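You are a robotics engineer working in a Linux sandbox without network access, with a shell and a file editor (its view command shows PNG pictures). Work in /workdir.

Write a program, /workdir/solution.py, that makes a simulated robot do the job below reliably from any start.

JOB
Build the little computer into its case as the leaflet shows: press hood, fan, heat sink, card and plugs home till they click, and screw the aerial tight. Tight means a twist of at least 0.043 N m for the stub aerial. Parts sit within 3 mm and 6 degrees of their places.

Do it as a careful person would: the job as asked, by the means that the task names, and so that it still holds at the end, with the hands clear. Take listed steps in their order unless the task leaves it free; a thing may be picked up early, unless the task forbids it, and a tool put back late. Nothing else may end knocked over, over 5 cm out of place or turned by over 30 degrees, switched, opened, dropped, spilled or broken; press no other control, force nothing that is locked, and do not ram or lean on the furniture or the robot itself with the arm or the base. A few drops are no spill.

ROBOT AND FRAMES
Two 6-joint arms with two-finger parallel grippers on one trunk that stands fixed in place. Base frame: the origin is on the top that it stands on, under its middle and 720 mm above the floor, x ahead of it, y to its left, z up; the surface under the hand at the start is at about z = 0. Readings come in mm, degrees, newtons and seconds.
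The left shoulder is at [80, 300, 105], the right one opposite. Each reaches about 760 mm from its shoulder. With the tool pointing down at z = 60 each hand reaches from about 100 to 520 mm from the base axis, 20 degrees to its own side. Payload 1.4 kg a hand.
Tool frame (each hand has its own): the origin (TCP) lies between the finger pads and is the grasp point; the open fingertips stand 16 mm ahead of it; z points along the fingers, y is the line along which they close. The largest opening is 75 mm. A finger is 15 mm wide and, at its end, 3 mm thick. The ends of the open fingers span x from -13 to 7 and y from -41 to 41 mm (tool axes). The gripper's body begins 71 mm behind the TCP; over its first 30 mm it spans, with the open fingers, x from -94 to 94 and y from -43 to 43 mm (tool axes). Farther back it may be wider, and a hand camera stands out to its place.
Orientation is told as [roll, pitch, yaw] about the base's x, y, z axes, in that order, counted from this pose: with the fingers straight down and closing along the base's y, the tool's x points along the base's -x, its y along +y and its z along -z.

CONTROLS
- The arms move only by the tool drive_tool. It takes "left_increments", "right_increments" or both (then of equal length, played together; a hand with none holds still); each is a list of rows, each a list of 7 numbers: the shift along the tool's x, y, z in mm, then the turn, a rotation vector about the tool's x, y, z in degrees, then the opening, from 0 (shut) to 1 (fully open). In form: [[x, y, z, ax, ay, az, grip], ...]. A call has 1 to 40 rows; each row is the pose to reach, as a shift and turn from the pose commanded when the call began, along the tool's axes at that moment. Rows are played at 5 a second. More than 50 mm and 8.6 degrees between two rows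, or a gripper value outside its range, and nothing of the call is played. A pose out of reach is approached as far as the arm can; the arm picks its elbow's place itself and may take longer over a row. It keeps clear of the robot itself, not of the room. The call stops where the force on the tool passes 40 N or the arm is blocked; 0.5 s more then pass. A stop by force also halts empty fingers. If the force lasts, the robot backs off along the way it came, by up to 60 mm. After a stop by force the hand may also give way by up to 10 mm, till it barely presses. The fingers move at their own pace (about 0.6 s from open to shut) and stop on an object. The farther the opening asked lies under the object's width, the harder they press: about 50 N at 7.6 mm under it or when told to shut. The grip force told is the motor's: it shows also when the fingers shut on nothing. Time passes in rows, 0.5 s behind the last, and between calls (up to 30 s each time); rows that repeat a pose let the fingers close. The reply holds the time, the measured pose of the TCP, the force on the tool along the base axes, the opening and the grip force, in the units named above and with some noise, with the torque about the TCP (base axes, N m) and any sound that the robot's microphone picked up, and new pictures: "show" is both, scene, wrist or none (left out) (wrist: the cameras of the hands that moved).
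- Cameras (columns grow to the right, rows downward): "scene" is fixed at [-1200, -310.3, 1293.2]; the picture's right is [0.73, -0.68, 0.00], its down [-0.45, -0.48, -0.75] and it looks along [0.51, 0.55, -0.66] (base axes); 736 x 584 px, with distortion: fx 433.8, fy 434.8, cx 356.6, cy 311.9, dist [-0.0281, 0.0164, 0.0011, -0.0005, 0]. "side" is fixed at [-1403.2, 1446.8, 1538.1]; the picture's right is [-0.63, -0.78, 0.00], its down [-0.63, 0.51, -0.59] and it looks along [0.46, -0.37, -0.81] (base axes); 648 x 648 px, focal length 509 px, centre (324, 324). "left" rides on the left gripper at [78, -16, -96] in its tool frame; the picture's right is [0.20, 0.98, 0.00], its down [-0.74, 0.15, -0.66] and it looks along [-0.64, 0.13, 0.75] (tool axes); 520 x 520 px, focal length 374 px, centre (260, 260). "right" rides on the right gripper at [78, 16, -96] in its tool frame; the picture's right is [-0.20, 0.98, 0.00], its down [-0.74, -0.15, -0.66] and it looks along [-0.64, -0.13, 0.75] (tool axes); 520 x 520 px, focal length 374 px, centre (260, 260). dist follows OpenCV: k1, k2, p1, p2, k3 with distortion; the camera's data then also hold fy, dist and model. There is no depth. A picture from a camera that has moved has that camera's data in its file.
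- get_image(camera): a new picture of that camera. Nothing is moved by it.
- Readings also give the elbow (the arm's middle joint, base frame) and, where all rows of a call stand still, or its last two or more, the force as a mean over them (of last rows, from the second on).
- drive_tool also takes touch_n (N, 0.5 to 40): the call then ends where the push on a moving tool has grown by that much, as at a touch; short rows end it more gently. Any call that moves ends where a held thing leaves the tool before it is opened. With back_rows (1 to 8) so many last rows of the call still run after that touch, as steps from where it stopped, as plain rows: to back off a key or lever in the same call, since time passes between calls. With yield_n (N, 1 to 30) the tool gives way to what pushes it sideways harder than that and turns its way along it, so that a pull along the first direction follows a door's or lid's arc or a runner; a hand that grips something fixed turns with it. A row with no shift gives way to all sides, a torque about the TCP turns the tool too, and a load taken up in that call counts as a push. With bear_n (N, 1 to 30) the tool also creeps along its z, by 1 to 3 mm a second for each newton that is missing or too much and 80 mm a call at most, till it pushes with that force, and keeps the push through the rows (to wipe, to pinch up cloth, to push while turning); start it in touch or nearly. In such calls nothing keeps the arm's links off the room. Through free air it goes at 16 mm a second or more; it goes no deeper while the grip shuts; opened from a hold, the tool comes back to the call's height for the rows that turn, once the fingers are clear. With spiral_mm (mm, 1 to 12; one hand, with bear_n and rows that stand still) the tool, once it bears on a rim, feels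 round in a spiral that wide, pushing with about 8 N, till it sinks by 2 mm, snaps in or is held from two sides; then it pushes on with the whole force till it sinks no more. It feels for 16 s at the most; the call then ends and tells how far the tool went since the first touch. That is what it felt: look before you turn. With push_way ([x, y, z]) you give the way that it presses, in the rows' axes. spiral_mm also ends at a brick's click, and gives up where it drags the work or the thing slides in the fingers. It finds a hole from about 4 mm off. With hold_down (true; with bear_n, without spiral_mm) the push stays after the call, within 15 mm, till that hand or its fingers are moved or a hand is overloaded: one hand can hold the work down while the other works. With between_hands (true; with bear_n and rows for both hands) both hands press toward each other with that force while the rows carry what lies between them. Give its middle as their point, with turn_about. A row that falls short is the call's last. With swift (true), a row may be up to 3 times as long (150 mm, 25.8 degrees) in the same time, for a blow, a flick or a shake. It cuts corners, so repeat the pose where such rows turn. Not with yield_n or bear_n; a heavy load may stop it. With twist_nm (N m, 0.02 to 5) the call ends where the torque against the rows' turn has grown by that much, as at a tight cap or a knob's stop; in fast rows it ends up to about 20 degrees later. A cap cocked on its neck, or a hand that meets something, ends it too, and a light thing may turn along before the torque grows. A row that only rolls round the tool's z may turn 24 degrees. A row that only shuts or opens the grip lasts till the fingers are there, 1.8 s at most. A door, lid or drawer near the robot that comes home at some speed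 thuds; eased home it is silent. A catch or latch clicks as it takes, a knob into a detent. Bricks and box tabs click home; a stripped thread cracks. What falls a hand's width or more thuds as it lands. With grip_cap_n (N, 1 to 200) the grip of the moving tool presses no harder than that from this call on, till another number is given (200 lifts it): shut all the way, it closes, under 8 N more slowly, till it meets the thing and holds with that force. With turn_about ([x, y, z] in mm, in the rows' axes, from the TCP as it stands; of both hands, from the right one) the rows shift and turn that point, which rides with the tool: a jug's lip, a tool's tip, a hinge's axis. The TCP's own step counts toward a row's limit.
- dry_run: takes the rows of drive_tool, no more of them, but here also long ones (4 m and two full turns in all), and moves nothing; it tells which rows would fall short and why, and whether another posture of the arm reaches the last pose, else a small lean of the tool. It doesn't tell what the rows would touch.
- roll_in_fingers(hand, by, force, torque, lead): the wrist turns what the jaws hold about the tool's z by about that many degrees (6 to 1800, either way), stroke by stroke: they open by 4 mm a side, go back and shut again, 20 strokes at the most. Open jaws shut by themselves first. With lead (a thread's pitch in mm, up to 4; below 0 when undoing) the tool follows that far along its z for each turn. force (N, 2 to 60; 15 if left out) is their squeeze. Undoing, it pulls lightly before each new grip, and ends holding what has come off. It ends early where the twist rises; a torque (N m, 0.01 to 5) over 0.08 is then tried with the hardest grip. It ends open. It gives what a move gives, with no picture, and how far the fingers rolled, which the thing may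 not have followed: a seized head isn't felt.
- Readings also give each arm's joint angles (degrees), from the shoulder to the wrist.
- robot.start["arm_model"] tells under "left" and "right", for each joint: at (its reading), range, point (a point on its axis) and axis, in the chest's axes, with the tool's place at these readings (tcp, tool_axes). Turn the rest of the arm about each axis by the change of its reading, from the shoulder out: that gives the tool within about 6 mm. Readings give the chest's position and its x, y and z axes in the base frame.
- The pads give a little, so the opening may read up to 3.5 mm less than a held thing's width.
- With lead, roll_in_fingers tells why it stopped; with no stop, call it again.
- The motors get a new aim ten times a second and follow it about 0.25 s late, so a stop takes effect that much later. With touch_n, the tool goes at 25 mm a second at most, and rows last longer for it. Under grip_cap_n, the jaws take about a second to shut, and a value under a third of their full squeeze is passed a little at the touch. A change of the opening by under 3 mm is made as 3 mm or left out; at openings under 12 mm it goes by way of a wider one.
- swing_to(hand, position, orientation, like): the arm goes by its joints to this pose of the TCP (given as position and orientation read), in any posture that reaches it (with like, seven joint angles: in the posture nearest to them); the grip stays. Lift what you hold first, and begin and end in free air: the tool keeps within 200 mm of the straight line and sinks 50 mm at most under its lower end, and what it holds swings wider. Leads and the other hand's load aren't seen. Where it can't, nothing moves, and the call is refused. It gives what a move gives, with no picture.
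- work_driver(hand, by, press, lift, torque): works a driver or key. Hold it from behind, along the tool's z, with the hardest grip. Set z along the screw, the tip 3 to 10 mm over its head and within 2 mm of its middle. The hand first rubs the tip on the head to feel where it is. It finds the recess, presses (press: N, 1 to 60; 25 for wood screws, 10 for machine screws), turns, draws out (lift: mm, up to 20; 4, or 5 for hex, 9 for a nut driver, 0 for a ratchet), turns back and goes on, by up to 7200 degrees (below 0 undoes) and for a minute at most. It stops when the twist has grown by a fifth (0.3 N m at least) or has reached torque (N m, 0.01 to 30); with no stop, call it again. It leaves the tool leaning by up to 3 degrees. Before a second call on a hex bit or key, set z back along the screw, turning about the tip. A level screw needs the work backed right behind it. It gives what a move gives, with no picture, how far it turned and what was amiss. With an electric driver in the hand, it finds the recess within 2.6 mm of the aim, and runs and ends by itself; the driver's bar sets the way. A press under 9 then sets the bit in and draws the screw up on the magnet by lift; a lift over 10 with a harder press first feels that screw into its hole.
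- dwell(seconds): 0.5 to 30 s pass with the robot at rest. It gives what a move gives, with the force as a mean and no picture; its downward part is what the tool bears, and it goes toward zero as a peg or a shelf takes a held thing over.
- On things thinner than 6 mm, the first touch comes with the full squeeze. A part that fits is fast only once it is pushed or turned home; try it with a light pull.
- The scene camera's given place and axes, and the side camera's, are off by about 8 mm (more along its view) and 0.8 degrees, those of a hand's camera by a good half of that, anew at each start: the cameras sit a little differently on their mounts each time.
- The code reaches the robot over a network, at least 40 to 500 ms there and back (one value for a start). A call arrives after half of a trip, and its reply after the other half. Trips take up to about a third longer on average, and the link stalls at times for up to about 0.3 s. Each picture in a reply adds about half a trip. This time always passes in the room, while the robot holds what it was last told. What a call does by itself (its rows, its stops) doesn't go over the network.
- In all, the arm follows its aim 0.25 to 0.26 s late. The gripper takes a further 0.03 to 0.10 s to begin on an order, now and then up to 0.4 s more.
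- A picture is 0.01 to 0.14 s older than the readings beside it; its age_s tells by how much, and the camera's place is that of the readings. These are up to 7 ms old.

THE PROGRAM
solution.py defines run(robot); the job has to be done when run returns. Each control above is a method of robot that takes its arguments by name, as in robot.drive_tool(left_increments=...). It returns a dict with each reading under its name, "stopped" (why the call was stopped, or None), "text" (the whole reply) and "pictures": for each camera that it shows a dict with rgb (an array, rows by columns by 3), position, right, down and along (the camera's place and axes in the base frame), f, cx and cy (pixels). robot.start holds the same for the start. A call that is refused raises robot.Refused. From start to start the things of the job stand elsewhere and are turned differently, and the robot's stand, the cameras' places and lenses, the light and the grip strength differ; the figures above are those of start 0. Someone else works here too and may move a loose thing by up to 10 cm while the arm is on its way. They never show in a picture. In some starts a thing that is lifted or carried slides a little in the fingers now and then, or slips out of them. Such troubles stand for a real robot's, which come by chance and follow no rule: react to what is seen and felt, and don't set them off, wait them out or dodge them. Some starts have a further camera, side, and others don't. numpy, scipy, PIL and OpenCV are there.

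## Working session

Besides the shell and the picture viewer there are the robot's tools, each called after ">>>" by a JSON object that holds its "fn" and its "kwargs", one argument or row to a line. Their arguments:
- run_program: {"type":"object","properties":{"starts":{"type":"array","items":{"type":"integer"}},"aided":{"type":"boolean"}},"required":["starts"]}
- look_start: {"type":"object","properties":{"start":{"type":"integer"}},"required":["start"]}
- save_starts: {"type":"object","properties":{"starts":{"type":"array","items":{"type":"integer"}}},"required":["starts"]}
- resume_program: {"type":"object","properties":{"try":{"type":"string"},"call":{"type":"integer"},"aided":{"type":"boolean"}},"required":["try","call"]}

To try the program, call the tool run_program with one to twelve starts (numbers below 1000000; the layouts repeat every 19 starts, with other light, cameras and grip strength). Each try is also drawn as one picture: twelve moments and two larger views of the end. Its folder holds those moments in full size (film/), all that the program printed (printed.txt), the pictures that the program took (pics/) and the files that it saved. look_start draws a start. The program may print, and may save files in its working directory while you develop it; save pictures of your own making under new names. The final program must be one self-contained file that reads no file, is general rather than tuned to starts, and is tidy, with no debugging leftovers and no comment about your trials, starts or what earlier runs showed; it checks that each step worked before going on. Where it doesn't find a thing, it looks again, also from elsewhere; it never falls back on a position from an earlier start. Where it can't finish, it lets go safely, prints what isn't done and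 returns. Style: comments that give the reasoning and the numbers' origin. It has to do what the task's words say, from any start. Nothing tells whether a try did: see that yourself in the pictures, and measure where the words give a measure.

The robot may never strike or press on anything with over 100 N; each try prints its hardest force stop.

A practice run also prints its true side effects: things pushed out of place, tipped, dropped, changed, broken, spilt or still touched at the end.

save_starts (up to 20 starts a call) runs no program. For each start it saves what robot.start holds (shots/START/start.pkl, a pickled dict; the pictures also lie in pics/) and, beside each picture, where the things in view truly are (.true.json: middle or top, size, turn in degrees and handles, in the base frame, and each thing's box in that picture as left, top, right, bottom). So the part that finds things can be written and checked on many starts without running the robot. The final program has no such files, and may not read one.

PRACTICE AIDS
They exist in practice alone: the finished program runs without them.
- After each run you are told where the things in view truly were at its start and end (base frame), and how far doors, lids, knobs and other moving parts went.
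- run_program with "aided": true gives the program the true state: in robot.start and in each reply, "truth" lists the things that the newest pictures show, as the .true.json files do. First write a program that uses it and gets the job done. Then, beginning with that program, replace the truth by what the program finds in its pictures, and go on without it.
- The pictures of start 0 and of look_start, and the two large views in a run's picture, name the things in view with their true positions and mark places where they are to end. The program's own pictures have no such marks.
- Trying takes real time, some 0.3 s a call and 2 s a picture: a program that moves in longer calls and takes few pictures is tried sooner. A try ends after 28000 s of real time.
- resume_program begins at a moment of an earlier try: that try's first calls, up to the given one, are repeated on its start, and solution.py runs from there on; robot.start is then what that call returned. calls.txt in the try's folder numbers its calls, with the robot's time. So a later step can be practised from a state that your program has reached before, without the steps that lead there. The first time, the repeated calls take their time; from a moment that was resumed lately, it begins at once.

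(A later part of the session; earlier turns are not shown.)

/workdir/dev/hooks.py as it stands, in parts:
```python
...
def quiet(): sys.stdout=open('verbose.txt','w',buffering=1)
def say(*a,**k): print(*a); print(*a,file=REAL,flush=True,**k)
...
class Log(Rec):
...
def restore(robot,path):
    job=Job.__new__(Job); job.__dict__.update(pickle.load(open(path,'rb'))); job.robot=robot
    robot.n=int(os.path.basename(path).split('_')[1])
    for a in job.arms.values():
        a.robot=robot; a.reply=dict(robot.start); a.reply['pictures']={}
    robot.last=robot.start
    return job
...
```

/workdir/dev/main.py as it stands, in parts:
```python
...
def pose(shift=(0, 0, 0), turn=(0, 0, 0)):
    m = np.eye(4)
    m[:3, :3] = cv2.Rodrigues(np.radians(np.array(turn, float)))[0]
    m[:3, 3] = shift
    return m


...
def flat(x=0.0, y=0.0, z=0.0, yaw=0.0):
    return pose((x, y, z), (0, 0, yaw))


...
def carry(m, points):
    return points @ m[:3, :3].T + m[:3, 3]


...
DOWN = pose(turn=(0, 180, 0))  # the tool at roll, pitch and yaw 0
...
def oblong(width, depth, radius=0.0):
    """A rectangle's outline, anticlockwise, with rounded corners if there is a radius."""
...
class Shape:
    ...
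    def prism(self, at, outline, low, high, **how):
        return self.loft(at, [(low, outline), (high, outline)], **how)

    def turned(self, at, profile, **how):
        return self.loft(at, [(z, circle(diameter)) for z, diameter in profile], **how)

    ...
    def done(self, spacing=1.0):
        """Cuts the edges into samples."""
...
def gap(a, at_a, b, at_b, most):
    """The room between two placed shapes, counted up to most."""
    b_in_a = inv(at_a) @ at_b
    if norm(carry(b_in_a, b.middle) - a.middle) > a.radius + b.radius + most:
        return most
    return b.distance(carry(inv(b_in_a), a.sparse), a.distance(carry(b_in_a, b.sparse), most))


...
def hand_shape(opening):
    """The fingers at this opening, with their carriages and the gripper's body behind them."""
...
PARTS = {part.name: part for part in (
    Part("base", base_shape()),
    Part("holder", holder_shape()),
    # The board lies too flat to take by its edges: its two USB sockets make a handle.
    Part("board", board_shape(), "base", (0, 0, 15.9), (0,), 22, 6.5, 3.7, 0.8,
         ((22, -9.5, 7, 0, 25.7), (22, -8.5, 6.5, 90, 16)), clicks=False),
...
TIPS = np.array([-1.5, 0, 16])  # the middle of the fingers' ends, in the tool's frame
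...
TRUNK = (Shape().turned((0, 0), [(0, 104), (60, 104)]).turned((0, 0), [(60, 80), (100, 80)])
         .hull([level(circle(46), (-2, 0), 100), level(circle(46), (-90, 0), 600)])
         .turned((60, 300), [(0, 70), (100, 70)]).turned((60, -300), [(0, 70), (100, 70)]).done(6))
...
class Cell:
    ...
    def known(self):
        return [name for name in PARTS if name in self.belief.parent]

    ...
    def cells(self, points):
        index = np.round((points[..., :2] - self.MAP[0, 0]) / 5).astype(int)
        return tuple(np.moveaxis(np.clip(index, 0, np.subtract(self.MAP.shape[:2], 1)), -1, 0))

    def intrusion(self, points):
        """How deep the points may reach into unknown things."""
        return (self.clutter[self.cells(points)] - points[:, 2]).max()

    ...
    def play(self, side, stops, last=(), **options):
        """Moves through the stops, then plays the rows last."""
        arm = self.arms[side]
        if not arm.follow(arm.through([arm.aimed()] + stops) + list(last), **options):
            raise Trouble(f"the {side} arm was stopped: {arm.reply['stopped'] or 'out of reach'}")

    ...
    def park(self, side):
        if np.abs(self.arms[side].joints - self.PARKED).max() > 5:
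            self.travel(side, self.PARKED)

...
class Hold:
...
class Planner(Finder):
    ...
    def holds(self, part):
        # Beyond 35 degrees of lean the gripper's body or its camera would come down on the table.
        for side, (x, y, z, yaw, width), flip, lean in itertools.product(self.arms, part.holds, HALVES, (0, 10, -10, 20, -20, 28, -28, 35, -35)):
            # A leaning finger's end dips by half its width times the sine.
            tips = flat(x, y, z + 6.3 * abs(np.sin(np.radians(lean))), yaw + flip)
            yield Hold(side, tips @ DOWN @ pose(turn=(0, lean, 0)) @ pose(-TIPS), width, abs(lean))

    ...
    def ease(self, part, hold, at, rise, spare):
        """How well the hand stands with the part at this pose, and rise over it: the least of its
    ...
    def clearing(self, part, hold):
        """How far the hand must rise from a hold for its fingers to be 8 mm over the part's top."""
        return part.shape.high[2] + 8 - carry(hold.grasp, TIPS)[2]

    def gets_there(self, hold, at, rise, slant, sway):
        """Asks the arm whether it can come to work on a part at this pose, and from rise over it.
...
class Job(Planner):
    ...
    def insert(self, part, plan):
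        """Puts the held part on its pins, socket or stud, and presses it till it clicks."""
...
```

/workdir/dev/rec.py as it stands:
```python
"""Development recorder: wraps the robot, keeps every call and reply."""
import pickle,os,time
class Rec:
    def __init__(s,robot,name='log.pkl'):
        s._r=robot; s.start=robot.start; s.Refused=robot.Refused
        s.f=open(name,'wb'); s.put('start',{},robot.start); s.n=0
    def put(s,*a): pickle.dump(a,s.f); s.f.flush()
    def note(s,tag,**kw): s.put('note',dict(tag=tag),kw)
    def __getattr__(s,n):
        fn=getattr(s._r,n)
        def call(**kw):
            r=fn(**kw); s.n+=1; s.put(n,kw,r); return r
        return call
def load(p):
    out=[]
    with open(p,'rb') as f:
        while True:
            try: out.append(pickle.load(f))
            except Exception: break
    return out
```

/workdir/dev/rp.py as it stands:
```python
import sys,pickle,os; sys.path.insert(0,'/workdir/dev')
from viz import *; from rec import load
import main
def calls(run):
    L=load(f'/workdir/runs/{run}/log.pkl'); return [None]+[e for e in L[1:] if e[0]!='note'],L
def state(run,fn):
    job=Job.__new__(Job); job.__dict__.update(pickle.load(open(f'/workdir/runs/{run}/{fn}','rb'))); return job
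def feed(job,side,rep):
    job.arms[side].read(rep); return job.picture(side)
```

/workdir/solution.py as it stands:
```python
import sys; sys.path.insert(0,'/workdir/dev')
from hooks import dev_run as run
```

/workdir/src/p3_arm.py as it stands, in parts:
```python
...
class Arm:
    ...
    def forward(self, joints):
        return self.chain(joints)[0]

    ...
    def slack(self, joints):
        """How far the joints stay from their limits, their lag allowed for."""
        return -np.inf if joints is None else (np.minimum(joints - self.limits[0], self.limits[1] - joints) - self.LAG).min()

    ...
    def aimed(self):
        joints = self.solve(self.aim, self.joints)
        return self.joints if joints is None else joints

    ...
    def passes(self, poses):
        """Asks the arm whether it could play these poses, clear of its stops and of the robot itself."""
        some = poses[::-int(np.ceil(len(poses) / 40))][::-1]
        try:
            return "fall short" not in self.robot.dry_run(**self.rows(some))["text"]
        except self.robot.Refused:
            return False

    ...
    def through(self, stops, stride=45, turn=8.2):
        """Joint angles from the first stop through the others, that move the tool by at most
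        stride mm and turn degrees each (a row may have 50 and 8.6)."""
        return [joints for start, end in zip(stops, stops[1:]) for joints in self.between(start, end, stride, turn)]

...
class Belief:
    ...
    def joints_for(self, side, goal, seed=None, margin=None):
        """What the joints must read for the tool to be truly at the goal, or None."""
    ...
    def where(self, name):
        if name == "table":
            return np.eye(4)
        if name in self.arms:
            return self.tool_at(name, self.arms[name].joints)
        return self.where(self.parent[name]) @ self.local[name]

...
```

View /workdir/runs/025_start88/film.png

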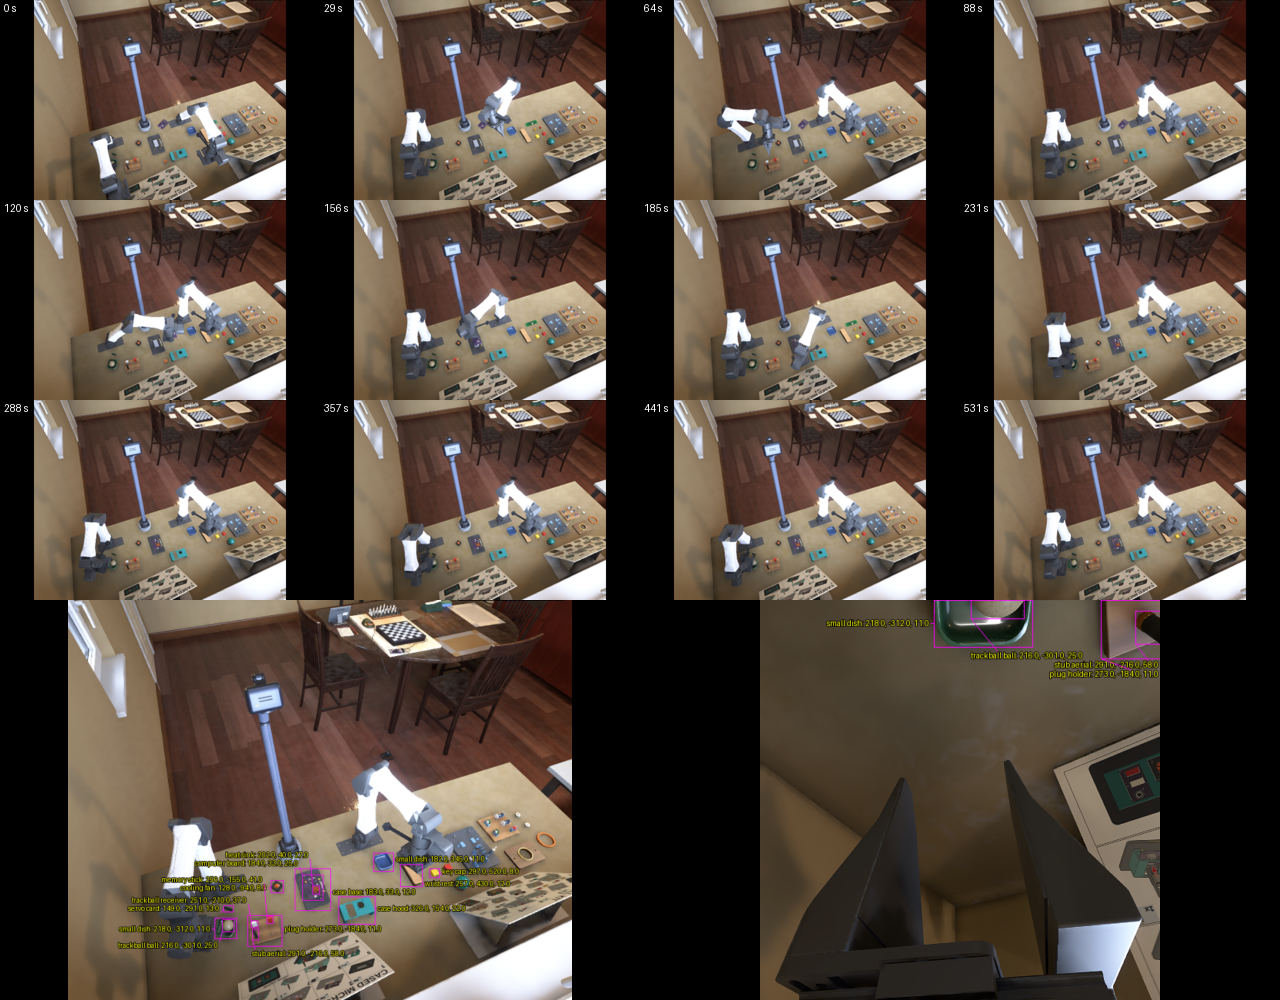

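```bash
cd /workdir; cat dev/probe.py | head -60; cat > dev/_t.py <<'E'
from rp import *
job=state('025_start88','state_278_heat_done.pkl')
b=job.belief
print(b.where('card')[:3,3], np.degrees(np.arctan2(b.where('card')[1,0],b.where('card')[0,0])))
dish=Shape().prism((219,-317),oblong(66,66,8),0,22).turned((219,-317),[(22,38),(33,36),(41,24),(45,4)]).done(2)
part=PARTS['card']
for hold in job.holds(part):
    at=b.where('card'); tool=at@hold.grasp
    j=b.joints_for(hold.side,tool)
    if j is None: continue
    arm=job.arms[hold.side]
    if arm.slack(j)<-8: continue
    hand=hand_shape(round(hold.width+14))
    print(hold.side,hold.width,'lean',hold.lean,'z',tool[:3,2].round(2),'x',tool[:3,0].round(2),j.round(0),'slack %.1f'%arm.slack(j),'ease %.1f'%job.ease(part,hold,at,20,14),'intr %.0f'%job.intrusion(carry(tool,hand.sparse)),'dish %.0f'%gap(hand,tool,dish,np.eye(4),30),'trunk %.0f'%gap(hand,tool,TRUNK,np.eye(4),30))
import matplotlib; matplotlib.use('Agg')
E
cd dev; python _t.py
```

```text
import sys,time; sys.path.insert(0,'/workdir/dev')
from hooks import *
from feas import layout
def plan_all(job,lay,tag):
    for n in list(job.belief.parent):
        if n in PARTS: del job.belief.parent[n]
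    job.seated=[]
    for n in PATTERNS: job.stand_on_table(n,flat(*lay[n][:2],0,lay[n][2]),1)
    line=f'{tag} '; t=time.time()
    for n,part in PARTS.items():
        if not part.host: continue
        for k in range(3):
            n0=job.robot.n
            p=job.best_plan(part,1); tight=''
            if not p: p=job.best_plan(part,.3); tight='!'
            if not p: line+=f' {n[:4]}:NONE{lay.get(n)}'; job.belief.put(n,part.host,flat(*part.seat),[1]*6); break
            line+=f' {n[:4]}:{p.hold.side[0]}{p.merit:.0f}{tight}'+(f'L{p.hold.lean}' if p.hold.lean else '')+(f'T{p.seat[:2,3].round()}' if p.host=='table' else '')+(f'({job.robot.n-n0})' if job.robot.n-n0>4 else '')
            job.belief.put(n,p.host,p.seat,[1]*6)
            if p.host!='table': break
        job.seated.append(n)
        if n=='aerial': r=job.stroke_room(); line+=f' screw {r[0][0]}{r[1]-r[2]}'
    say(line,round(time.time()-t))
def run(robot):
    quiet(); robot=Log(robot); job=Job(robot)
    for side in job.arms: job.play(side,[job.PARKED]*3)
    for a in job.arms.values():
        a.limits[1,3]=86.5
        a.steady()
    odd=int(os.getcwd()[-1])%2
    for s in range(odd,19,2): plan_all(job,layout(s),s)
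[ 152.38 -290.97    0.1 ] 51.272160594102566
right 4.7 lean 0 z [-0.  0. -1.] x [-0.63 -0.78  0.  ] [ 19. -30. 149.  63.  88. -33.] slack 7.9 ease 1.3 intr -25 dish 14 trunk 1
right 4.7 lean 10 z [-0.11 -0.13 -0.98] x [-0.62 -0.77  0.17] [ 25. -18. 145.  64.  93. -26.] slack 11.9 ease 4.2 intr -38 dish 13 trunk 11
right 4.7 lean 10 z [ 0.11  0.14 -0.98] x [-0.62 -0.77 -0.17] [  9. -41. 152.  64.  82. -42.] slack 4.9 ease -1.3 intr 7 dish 15 trunk -1
right 4.7 lean 20 z [-0.21 -0.27 -0.94] x [-0.59 -0.73  0.34] [ 29.  -6. 141.  66.  96. -22.] slack 16.1 ease 5.6 intr -36 dish 13 trunk 18
right 4.7 lean 20 z [ 0.21  0.27 -0.94] x [-0.59 -0.73 -0.34] [ -6. -50. 155.  67.  72. -56.] slack 2.7 ease -3.0 intr 39 dish 16 trunk -8
right 4.7 lean 28 z [-0.29 -0.37 -0.88] x [-0.55 -0.69  0.47] [ 31.   3. 138.  69.  98. -18.] slack 17.2 ease -10.7 intr -36 dish 12 trunk 30
right 4.7 lean 28 z [ 0.29  0.37 -0.88] x [-0.55 -0.69 -0.47] [-24. -52. 156.  71.  62. -73.] slack 1.6 ease -3.4 intr 64 dish 17 trunk -14
right 4.7 lean 35 z [-0.36 -0.45 -0.82] x [-0.51 -0.64  0.57] [ 32.  11. 134.  71.  99. -16.] slack 14.8 ease -31.0 intr -35 dish 12 trunk 30
right 4.7 lean 35 z [ 0.36  0.45 -0.82] x [-0.51 -0.64 -0.57] [-42. -49. 156.  76.  54. -93.] slack 0.9 ease -0.1 intr 83 dish 18 trunk -15
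right 4.7 lean 0 z [-0.  0. -1.] x [ 0.63  0.78 -0.  ] [-20. -48. 155.  75.  89. 109.] slack 2.1 ease -15.9 intr -0 dish 13 trunk -15
right 4.7 lean 10 z [ 0.11  0.14 -0.98] x [0.62 0.77 0.17] [-45. -49. 157.  75.  79.  84.] slack -0.1 ease -1.1 intr 28 dish 13 trunk -16
right 4.7 lean 20 z [ 0.21  0.27 -0.94] x [0.59 0.73 0.34] [-67. -41. 159.  74.  72.  61.] slack -1.7 ease -2.7 intr 52 dish 14 trunk -15
right 4.7 lean 28 z [ 0.29  0.37 -0.88] x [0.55 0.69 0.47] [-79. -31. 160.  72.  68.  47.] slack -2.4 ease -3.4 intr 67 dish 14 trunk -17
right 4.7 lean 35 z [ 0.36  0.45 -0.82] x [0.51 0.64 0.57] [-86. -20. 160.  69.  66.  37.] slack -2.4 ease -0.1 intr 83 dish 14 trunk -17
right 33 lean 0 z [-0.  0. -1.] x [ 0.78 -0.63 -0.  ] [  29.  -49.  156.   75.   88. -112.] slack 1.6 ease -3.7 intr 89 dish 19 trunk -20
right 33 lean 10 z [ 0.13 -0.11 -0.99] x [ 0.77 -0.62  0.17] [ 55. -50. 158.  75.  98. -86.] slack -0.7 ease -1.7 intr 86 dish 17 trunk -30
right 33 lean 20 z [ 0.27 -0.21 -0.94] x [ 0.73 -0.59  0.34] [ 78. -42. 160.  74. 106. -62.] slack -2.3 ease -3.3 intr 130 dish 16 trunk -31
right 33 lean 28 z [ 0.37 -0.29 -0.88] x [ 0.69 -0.55  0.47] [ 90. -32. 160.  72. 109. -48.] slack -3.1 ease -0.2 intr 143 dish 15 trunk -31
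right 33 lean 35 z [ 0.45 -0.36 -0.82] x [ 0.64 -0.51  0.57] [ 98. -21. 160.  69. 111. -38.] slack -3.1 ease -0.8 intr 152 dish 15 trunk -31
right 33 lean 0 z [-0.  0. -1.] x [-0.78  0.63  0.  ] [ -8. -30. 150.  62.  89.  30.] slack 7.6 ease -0.2 intr 101 dish 5 trunk -1
right 33 lean 10 z [-0.14  0.11 -0.98] x [-0.77  0.62  0.17] [-14. -18. 146.  64.  85.  24.] slack 11.7 ease 0.5 intr 66 dish 2 trunk 9
right 33 lean 10 z [ 0.13 -0.11 -0.99] x [-0.77  0.62 -0.17] [  1. -41. 153.  63.  95.  39.] slack 4.5 ease -0.7 intr 111 dish 9 trunk -4
right 33 lean 20 z [-0.27  0.21 -0.94] x [-0.73  0.59  0.34] [-18.  -6. 141.  66.  82.  20.] slack 16.1 ease 0.6 intr 70 dish -2 trunk 16
right 33 lean 20 z [ 0.27 -0.21 -0.94] x [-0.73  0.59 -0.34] [ 16. -51. 155.  66. 105.  53.] slack 2.1 ease -2.1 intr 107 dish 13 trunk -13
right 33 lean 28 z [-0.37  0.29 -0.88] x [-0.69  0.55  0.47] [-20.   4. 138.  68.  80.  17.] slack 17.6 ease 1.2 intr 35 dish -10 trunk 30
right 33 lean 28 z [ 0.37 -0.29 -0.88] x [-0.69  0.55 -0.47] [ 33. -54. 156.  70. 115.  70.] slack 0.5 ease -0.1 intr 115 dish 18 trunk -21
right 33 lean 35 z [-0.45  0.36 -0.82] x [-0.64  0.51  0.57] [-22.  11. 134.  71.  79.  14.] slack 15.2 ease 1.3 intr 43 dish -6 trunk 30
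right 33 lean 35 z [ 0.45 -0.36 -0.82] x [-0.64  0.51 -0.57] [ 52. -50. 157.  76. 123.  90.] slack 0.2 ease -0.8 intr 139 dish 19 trunk -28Traceback (most recent call last):
  File "/workdir/dev/_t.py", line 15, in <module>
    import matplotlib; matplotlib.use('Agg')
    ^^^^^^^^^^^^^^^^^
ModuleNotFoundError: No module named 'matplotlib'
```

```bash
cd /workdir; cat > dev/probe2.py <<'E'
import sys,time; sys.path.insert(0,'/workdir/dev')
from hooks import *
def run(robot):
    quiet(); robot=Log(robot); job=restore(robot,'/workdir/runs/025_start88/state_278_heat_done.pkl')
    b=job.belief; part=PARTS['card']; at=b.where('card')
    for s in job.arms: job.park(s)
    for skew in (-30,-20,-10,0,10,20,30):
        line=f'skew {skew}: '
        for lean in (0,10,15,20,24,28,35):
            tips=flat(0,0,12+6.3*np.sin(np.radians(lean)),skew)
            best=''
            for flip in (0,180):
                g=tips@flat(yaw=flip)@DOWN@pose(turn=(0,-lean,0))@pose(-TIPS)
                for sg in (1,-1):
                    g=tips@flat(yaw=flip)@DOWN@pose(turn=(0,sg*lean,0))@pose(-TIPS)
                    t=at@g
                    if t[1,0]>0 or t[2,0]<-0.01: continue
                    h=Hold('right',g,4.7,lean); e=job.ease(part,h,at,20,24)
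                    ok=[w for w in (0.7,0.35,0.1) if job.gets_there(h,at,job.clearing(part,h),True,w)]
                    best=f'{e:5.1f}/{max(ok,default=0):4}'
            line+=f' L{lean} {best}'
        say(line)
    # handover
    A,B='left','right'
    toolA=pose((300,0,230))@flat(yaw=-70)@pose(turn=(0,-90,0))@DOWN
    say(toolA.round(2))
    for roll in (0,90):
        j=b.joints_for(A,toolA@flat(yaw=roll),np.array([-50,20,110,-20,90,0.]))
        say('A joints',j)
        job.arms[A].grip=0.25
        job.play(A,[j]*3,show='both')
        T=b.where(A)
        for lean in (0,20,35):
            line=f'roll {roll} lean {lean}: '
            for yaw in (0,45,90,135,180):
                far=None
                for d in (80,60,45,30,20,10,0):
                    tb=pose(carry(T,TIPS))@flat(yaw=70)@pose(turn=(0,-lean,0))@flat(yaw=yaw-70)@DOWN@pose(-TIPS-(0,0,d))
                    jb=b.joints_for(B,tb)
                    if jb is None or job.arms[B].slack(jb)<0: continue
                    arm=job.arms[B]; arm.grip=0.45
                    ok=arm.passes([arm.forward(q) for q in arm.through([arm.aimed(),np.r_[job.PARKED[:5],jb[5]]+(0,-10,-10,0,0,0),b.joints_for(B,tb@pose((0,0,-60))) if b.joints_for(B,tb@pose((0,0,-60))) is not None else jb,jb])])
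                    print(roll,lean,yaw,d,ok,robot.dry[:300])
                    if ok: far=(d,round(gap(hand_shape(19),T,hand_shape(34),tb,40)))
                line+=f' y{yaw}:{far}'
            say(line)
E
printf "import sys; sys.path.insert(0,'/workdir/dev')\nfrom probe2 import run\n" > solution.py; sed -n 270,282p runs/025_start88/calls.txt | cut -c1-150
```

```text
270 206.6 s dry_run
271 208.4 s drive_tool
272 208.9 s dry_run
273 210.8 s drive_tool
274 210.9 s dry_run
275 212.0 s drive_tool
276 213.5 s drive_tool
277 213.7 s dry_run
278 215.5 s drive_tool
279 216.1 s dry_run
280 216.2 s dry_run
281 219.6 s drive_tool
282 220.1 s dry_run
```

>>> {"fn": "resume_program", "kwargs": {
  "try": "025_start88",
  "call": 278,
  "aided": true
}}

```text
start 88: the program ran to its end; ended at 298 s after 504 calls; force stops 0; side effects: none; picture: runs/026_start88/film.png
truly, at the start (base frame, mm): case base middle [183.0, 33.0, 12.0], turned 178.0 degrees; computer board middle [34.0, 153.0, 9.0], turned 120.0 degrees; heat sink middle [334.0, 50.0, 9.0], turned -85.0 degrees; servo card middle [149.0, -291.0, 13.0], turned 51.0 degrees; case hood middle [326.0, 154.0, 22.0], turned -93.0 degrees; cooling fan middle [128.0, -94.0, 8.0], turned 126.0 degrees; stub aerial middle [291.0, -216.0, 58.0], turned -95.0 degrees; trackball receiver middle [251.0, -210.0, 37.0], turned -95.0 degrees; memory stick middle [256.0, -155.0, 41.0], turned -95.0 degrees; plug holder middle [273.0, -184.0, 11.0], turned -95.0 degrees; trackball ball middle [219.0, -317.0, 25.0], turned -13.0 degrees; small dish middle [219.0, -317.0, 11.0], turned -115.0 degrees; wrist rest middle [257.0, 430.0, 12.0], turned 0.0 degrees; leaflet middle [512.0, -95.0, 118.0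], turned -86.0 degrees; small dish middle [182.0, 345.0, 11.0], turned -90.0 degrees; key cap middle [297.0, 520.0, 8.0], turned -90.0 degrees
truly, at the end (base frame, mm): case base middle [183.0, 33.0, 12.0], turned 178.0 degrees; computer board middle [184.0, 33.0, 25.0], turned 178.0 degrees; servo card middle [149.0, -291.0, 13.0], turned 51.0 degrees; case hood middle [326.0, 154.0, 22.0], turned -93.0 degrees; cooling fan middle [128.0, -94.0, 8.0], turned 126.0 degrees; stub aerial middle [291.0, -216.0, 58.0], turned -95.0 degrees; trackball receiver middle [251.0, -210.0, 37.0], turned -95.0 degrees; memory stick middle [256.0, -155.0, 41.0], turned -95.0 degrees; trackball ball middle [219.0, -317.0, 25.0], turned -13.0 degrees; small dish middle [219.0, -317.0, 11.0], turned -115.0 degrees; plug holder middle [273.0, -184.0, 11.0], turned -95.0 degrees; leaflet middle [512.0, -95.0, 118.0], turned -86.0 degrees; small dish middle [182.0, 345.0, 11.0], turned -90.0 degrees
skew -30:  L0   1.0/   0 L10   3.3/   0 L15   3.0/   0 L20   2.2/   0 L24  -2.3/   0 L28  -3.9/   0 L35 -10.0/0.35
skew -20:  L0   1.0/   0 L10   4.8/   0 L15   4.8/   0 L20   4.5/   0 L24  -0.1/   0 L28  -6.4/   0 L35 -14.4/0.35
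skew -10:  L0   0.1/   0 L10   4.5/   0 L15   5.3/   0 L20   6.1/   0 L24   1.0/   0 L28 -10.8/   0 L35 -31.2/ 0.1
skew 0:  L0   1.3/   0 L10   4.2/   0 L15   4.9/   0 L20   5.6/   0 L24  -5.1/   0 L28 -10.7/   0 L35 -31.0/   0
skew 10:  L0   2.7/   0 L10   3.8/   0 L15   4.5/   0 L20  -5.3/   0 L24  -9.2/   0 L28 -10.8/   0 L35 -12.5/   0
skew 20:  L0   0.2/   0 L10   0.2/   0 L15   0.3/   0 L20   0.3/   0 L24   0.4/   0 L28   5.5/   0 L35   6.4/   0
skew 30:  L0   0.2/   0 L10   0.2/   0 L15   0.2/   0 L20   0.3/   0 L24   0.3/ 0.1 L28   0.3/0.35 L35   0.4/ 0.1
[[  0.     0.94   0.34 300.  ]
 [ -0.     0.34  -0.94   0.  ]
 [ -1.     0.     0.   230.  ]
 [  0.     0.     0.     1.  ]]
A joints [ 38.28 -22.24 143.46 -31.82  59.6    2.41]
roll 0 lean 0:  y0:None y45:None y90:None y135:None y180:None
roll 0 lean 20:  y0:None y45:None y90:None y135:None y180:None
roll 0 lean 35:  y0:(0, -1) y45:(0, -1) y90:(0, 0) y135:(0, -1) y180:None
A joints [ 48.44 -22.73 154.5  -42.38  69.75 -87.63]
roll 90 lean 0:  y0:None y45:None y90:None y135:None y180:None
roll 90 lean 20:  y0:None y45:None y90:None y135:None y180:None
roll 90 lean 35:  y0:(0, -2) y45:(0, -2) y90:(0, -1) y135:(0, 1) y180:None
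```

```bash
cd /workdir; cat > dev/_t.py <<'E'
from rp import *
C,L=calls('026_start88')
import collections
k=0
for i,e in enumerate(C[1:70]):
    if e[0]=='dry_run':
        n=len(next(iter(e[1].values())))
        print(i,n,e[2]['text'][:330].replace('\n',' | '))
E
cd dev; python _t.py | head -40
```

```text
0 12 every row is in reach
1 14 every row is in reach
3 17 right hand would fall short: row 2, 3, 4, 5, 6, 7, 8, 9, 10, 11, 12, 13, 14, 15, 16, 17 (row 2: the arm would meet the robot's body; short by 17.0 mm and 5.0 degrees; no clear posture reaches the last pose from here)
4 2 right hand would fall short: row 2 (row 2: the arm would meet the robot's body; short by 17.0 mm and 5.0 degrees; no clear posture reaches the last pose from here; it does with the tool turned by [6.0, 14.0, 0.0] degrees about the base axes)
5 5 right hand would fall short: row 5 (row 5: the arm would meet the robot's body; short by 17.0 mm and 4.0 degrees; no clear posture reaches the last pose from here; it does with the tool turned by [6.0, 14.0, 0.0] degrees about the base axes)
6 6 right hand would fall short: row 5, 6 (row 5: the arm would meet the robot's body; short by 13.0 mm and 7.0 degrees; no clear posture reaches the last pose from here; it does with the tool turned by [6.0, 14.0, 0.0] degrees about the base axes)
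7 7 right hand would fall short: row 7 (row 7: the arm would meet the robot's body; short by 16.0 mm and 2.0 degrees; no clear posture reaches the last pose from here; it does with the tool turned by [6.0, 14.0, 0.0] degrees about the base axes)
8 5 right hand would fall short: row 5 (row 5: the arm would meet the robot's body; short by 17.0 mm and 4.0 degrees; no clear posture reaches the last pose from here; it does with the tool turned by [6.0, 14.0, 0.0] degrees about the base axes)
9 7 right hand would fall short: row 5, 7 (row 5: the arm would meet the robot's body; short by 3.0 mm and 1.0 degrees; no clear posture reaches the last pose from here; it does with the tool turned by [6.0, 14.0, 0.0] degrees about the base axes)
10 8 right hand would fall short: row 8 (row 8: the arm would meet the robot's body; short by 20.0 mm and 4.0 degrees; no clear posture reaches the last pose from here; it does with the tool turned by [6.0, 14.0, 0.0] degrees about the base axes)
11 9 right hand would fall short: row 9 (row 9: the arm would meet the robot's body; short by 20.0 mm and 4.0 degrees; no clear posture reaches the last pose from here; it does with the tool turned by [6.0, 14.0, 0.0] degrees about the base axes)
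12 7 right hand would fall short: row 5, 7 (row 5: the arm would meet the robot's body; short by 4.0 mm and 1.0 degrees; no clear posture reaches the last pose from here; it does with the tool turned by [6.0, 14.0, 0.0] degrees about the base axes)
13 17 right hand would fall short: row 2, 3, 4, 5, 6, 7, 8, 9, 10, 11, 12, 13, 14, 15, 16, 17 (row 2: the arm would meet the robot's body; short by 17.0 mm and 5.0 degrees; no clear posture reaches the last pose from here)
14 2 right hand would fall short: row 2 (row 2: the arm would meet the robot's body; short by 17.0 mm and 5.0 degrees; no clear posture reaches the last pose from here; it does with the tool turned by [6.0, 14.0, 0.0] degrees about the base axes)
15 5 right hand would fall short: row 5 (row 5: the arm would meet the robot's body; short by 17.0 mm and 4.0 degrees; no clear posture reaches the last pose from here; it does with the tool turned by [6.0, 14.0, 0.0] degrees about the base axes)
16 6 right hand would fall short: row 5, 6 (row 5: the arm would meet the robot's body; short by 13.0 mm and 7.0 degrees; no clear posture reaches the last pose from here; it does with the tool turned by [6.0, 14.0, 0.0] degrees about the base axes)
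17 7 right hand would fall short: row 7 (row 7: the arm would meet the robot's body; short by 16.0 mm and 2.0 degrees; no clear posture reaches the last pose from here; it does with the tool turned by [6.0, 14.0, 0.0] degrees about the base axes)
18 5 right hand would fall short: row 5 (row 5: the arm would meet the robot's body; short by 17.0 mm and 4.0 degrees; no clear posture reaches the last pose from here; it does with the tool turned by [6.0, 14.0, 0.0] degrees about the base axes)
19 7 right hand would fall short: row 5, 7 (row 5: the arm would meet the robot's body; short by 3.0 mm and 1.0 degrees; no clear posture reaches the last pose from here; it does with the tool turned by [6.0, 14.0, 0.0] degrees about the base axes)
20 8 right hand would fall short: row 8 (row 8: the arm would meet the robot's body; short by 20.0 mm and 4.0 degrees; no clear posture reaches the last pose from here; it does with the tool turned by [6.0, 14.0, 0.0] degrees about the base axes)
21 9 right hand would fall short: row 9 (row 9: the arm would meet the robot's body; short by 20.0 mm and 4.0 degrees; no clear posture reaches the last pose from here; it does with the tool turned by [6.0, 14.0, 0.0] degrees about the base axes)
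22 7 right hand would fall short: row 5, 7 (row 5: the arm would meet the robot's body; short by 4.0 mm and 1.0 degrees; no clear posture reaches the last pose from here; it does with the tool turned by [6.0, 14.0, 0.0] degrees about the base axes)
23 17 right hand would fall short: row 2, 3, 4, 5, 6, 7, 8, 9, 10, 11, 12, 13, 14, 15, 16, 17 (row 2: the arm would meet the robot's body; short by 17.0 mm and 5.0 degrees; no clear posture reaches the last pose from here)
24 2 right hand would fall short: row 2 (row 2: the arm would meet the robot's body; short by 17.0 mm and 5.0 degrees; no clear posture reaches the last pose from here; it does with the tool turned by [6.0, 14.0, 0.0] degrees about the base axes)
25 5 right hand would fall short: row 5 (row 5: the arm would meet the robot's body; short by 17.0 mm and 4.0 degrees; no clear posture reaches the last pose from here; it does with the tool turned by [6.0, 14.0, 0.0] degrees about the base axes)
26 6 right hand would fall short: row 5, 6 (row 5: the arm would meet the robot's body; short by 13.0 mm and 7.0 degrees; no clear posture reaches the last pose from here; it does with the tool turned by [6.0, 14.0, 0.0] degrees about the base axes)
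27 7 right hand would fall short: row 7 (row 7: the arm would meet the robot's body; short by 16.0 mm and 2.0 degrees; no clear posture reaches the last pose from here; it does with the tool turned by [6.0, 14.0, 0.0] degrees about the base axes)
28 5 right hand would fall short: row 5 (row 5: the arm would meet the robot's body; short by 17.0 mm and 4.0 degrees; no clear posture reaches the last pose from here; it does with the tool turned by [6.0, 14.0, 0.0] degrees about the base axes)
29 7 right hand would fall short: row 5, 7 (row 5: the arm would meet the robot's body; short by 3.0 mm and 1.0 degrees; no clear posture reaches the last pose from here; it does with the tool turned by [6.0, 14.0, 0.0] degrees about the base axes)
30 8 right hand would fall short: row 8 (row 8: the arm would meet the robot's body; short by 20.0 mm and 4.0 degrees; no clear posture reaches the last pose from here; it does with the tool turned by [6.0, 14.0, 0.0] degrees about the base axes)
31 9 right hand would fall short: row 9 (row 9: the arm would meet the robot's body; short by 20.0 mm and 4.0 degrees; no clear posture reaches the last pose from here; it does with the tool turned by [6.0, 14.0, 0.0] degrees about the base axes)
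32 7 right hand would fall short: row 5, 7 (row 5: the arm would meet the robot's body; short by 4.0 mm and 1.0 degrees; no clear posture reaches the last pose from here; it does with the tool turned by [6.0, 14.0, 0.0] degrees about the base axes)
33 17 right hand would fall short: row 2, 3, 4, 5, 6, 7, 8, 9, 10, 11, 12, 13, 14, 15, 16, 17 (row 2: the arm would meet the robot's body; short by 17.0 mm and 5.0 degrees; no clear posture reaches the last pose from here)
34 2 right hand would fall short: row 2 (row 2: the arm would meet the robot's body; short by 17.0 mm and 5.0 degrees; no clear posture reaches the last pose from here; it does with the tool turned by [6.0, 14.0, 0.0] degrees about the base axes)
35 5 right hand would fall short: row 5 (row 5: the arm would meet the robot's body; short by 17.0 mm and 4.0 degrees; no clear posture reaches the last pose from here; it does with the tool turned by [6.0, 14.0, 0.0] degrees about the base axes)
36 6 right hand would fall short: row 5, 6 (row 5: the arm would meet the robot's body; short by 13.0 mm and 7.0 degrees; no clear posture reaches the last pose from here; it does with the tool turned by [6.0, 14.0, 0.0] degrees about the base axes)
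37 7 right hand would fall short: row 7 (row 7: the arm would meet the robot's body; short by 16.0 mm and 2.0 degrees; no clear posture reaches the last pose from here; it does with the tool turned by [6.0, 14.0, 0.0] degrees about the base axes)
38 5 right hand would fall short: row 5 (row 5: the arm would meet the robot's body; short by 17.0 mm and 4.0 degrees; no clear posture reaches the last pose from here; it does with the tool turned by [6.0, 14.0, 0.0] degrees about the base axes)
39 7 right hand would fall short: row 5, 7 (row 5: the arm would meet the robot's body; short by 3.0 mm and 1.0 degrees; no clear posture reaches the last pose from here; it does with the tool turned by [6.0, 14.0, 0.0] degrees about the base axes)
40 8 right hand would fall short: row 8 (row 8: the arm would meet the robot's body; short by 20.0 mm and 4.0 degrees; no clear posture reaches the last pose from here; it does with the tool turned by [6.0, 14.0, 0.0] degrees about the base axes)
```

View /workdir/runs/026_start88/film.png

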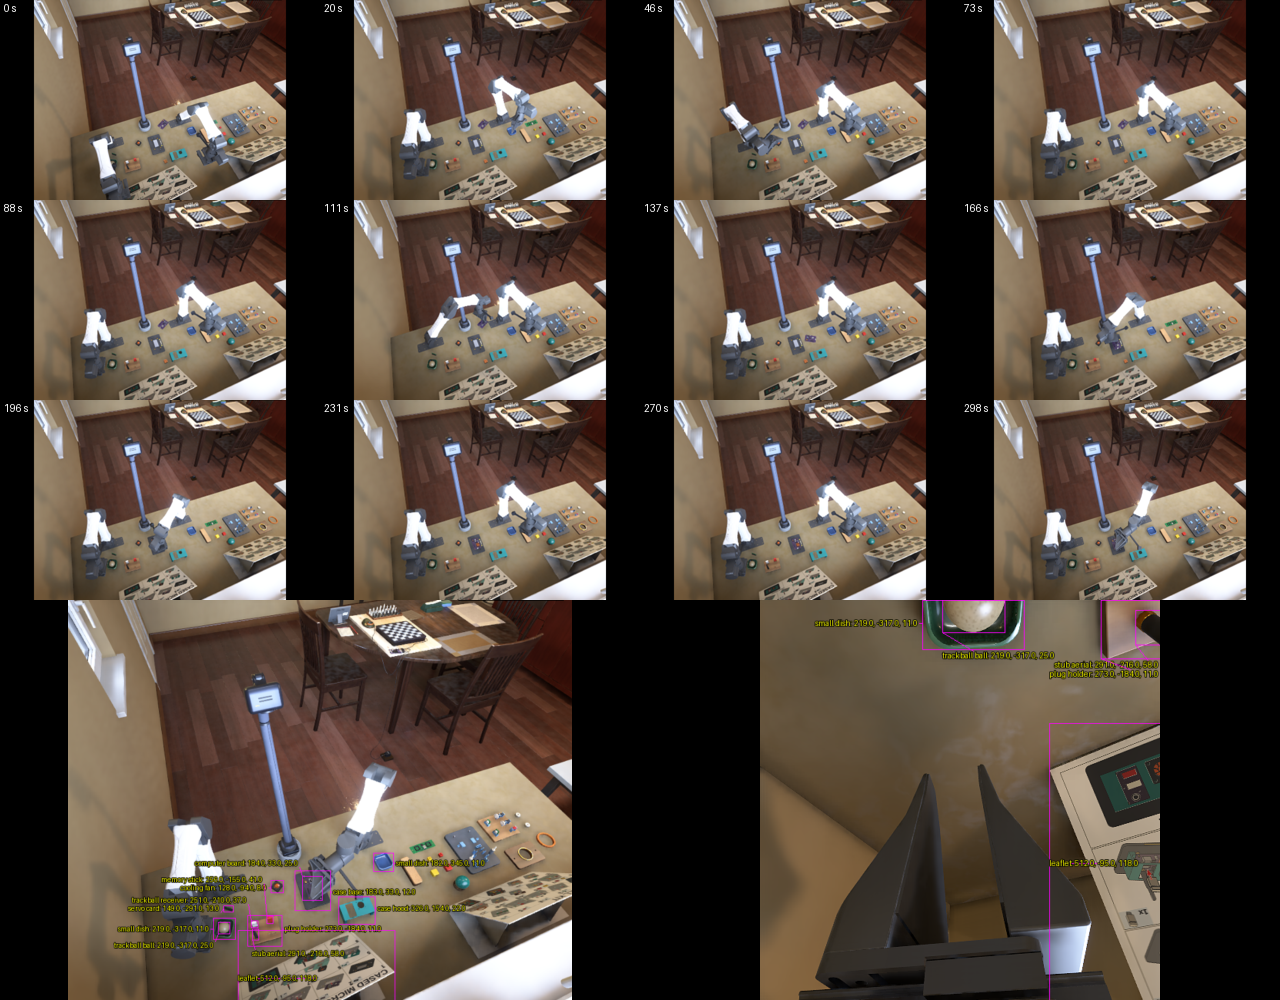

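```bash
cd /workdir; cat > dev/_t.py <<'E'
from rp import *
ims=[]
for run,st in (('025_start88','state_049_surveyed.pkl'),('025_start91','state_058_surveyed.pkl'),('025_start83','state_049_surveyed.pkl')):
    job=state(run,st)
    c=np.clip(job.clutter,0,200)
    im=cv2.applyColorMap(np.uint8(c/200*255),cv2.COLORMAP_JET); im[c==0]=255
    for n in job.known():
        i,j=job.cells(carry(job.belief.where(n),PARTS[n].shape.sparse)); im[i,j]=0
    i,j=job.cells(TRUNK.sparse[TRUNK.sparse[:,2]<101]); im[i,j]=(255,0,255)
    ims.append(cv2.resize(im[20:160,40:-40][::-1,::-1],None,fx=3,fy=3,interpolation=0))
cv2.imwrite('/tmp/a.png',np.vstack(ims))
E
cd dev; python _t.py
```

```text
(no output)
```

View /tmp/a.png

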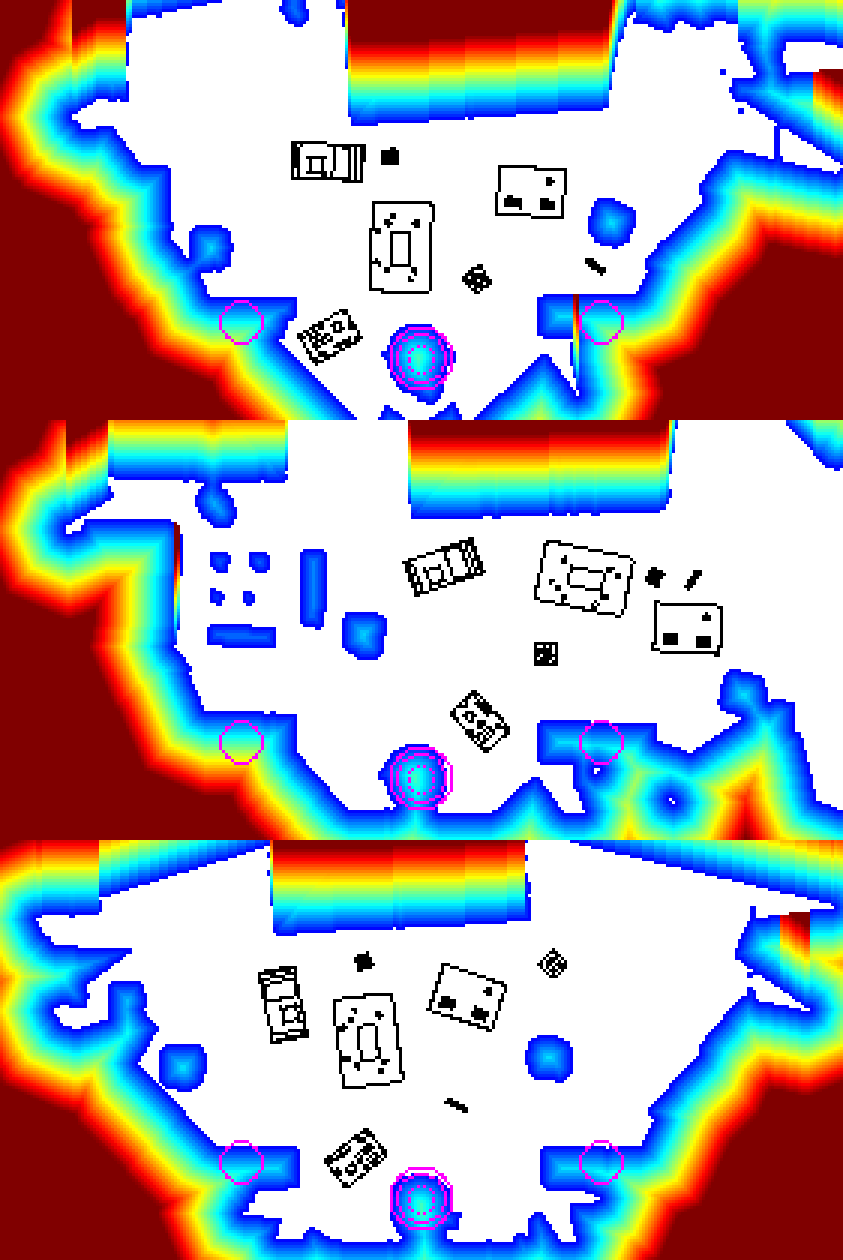

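```bash
cd /workdir; cat > dev/_t.py <<'E'
from rp import *
import glob
ims=[]
for run,n in (('025_start84',493),('025_start89',592)):
    C,L=calls(run)
    for k in (n,n-2):
        r=C[k][2]
        for side,p in r['pictures'].items():
            ims.append(cv2.resize((255*(p['rgb'][::-1,::-1,::-1]/255.)**.7).astype(np.uint8)[120:,60:460],None,fx=1.5,fy=1.5))
cv2.imwrite('/tmp/a.png',np.vstack([np.hstack(ims[:2]),np.hstack(ims[2:4])]))
E
cd dev; python _t.py
```

```text
(no output)
```

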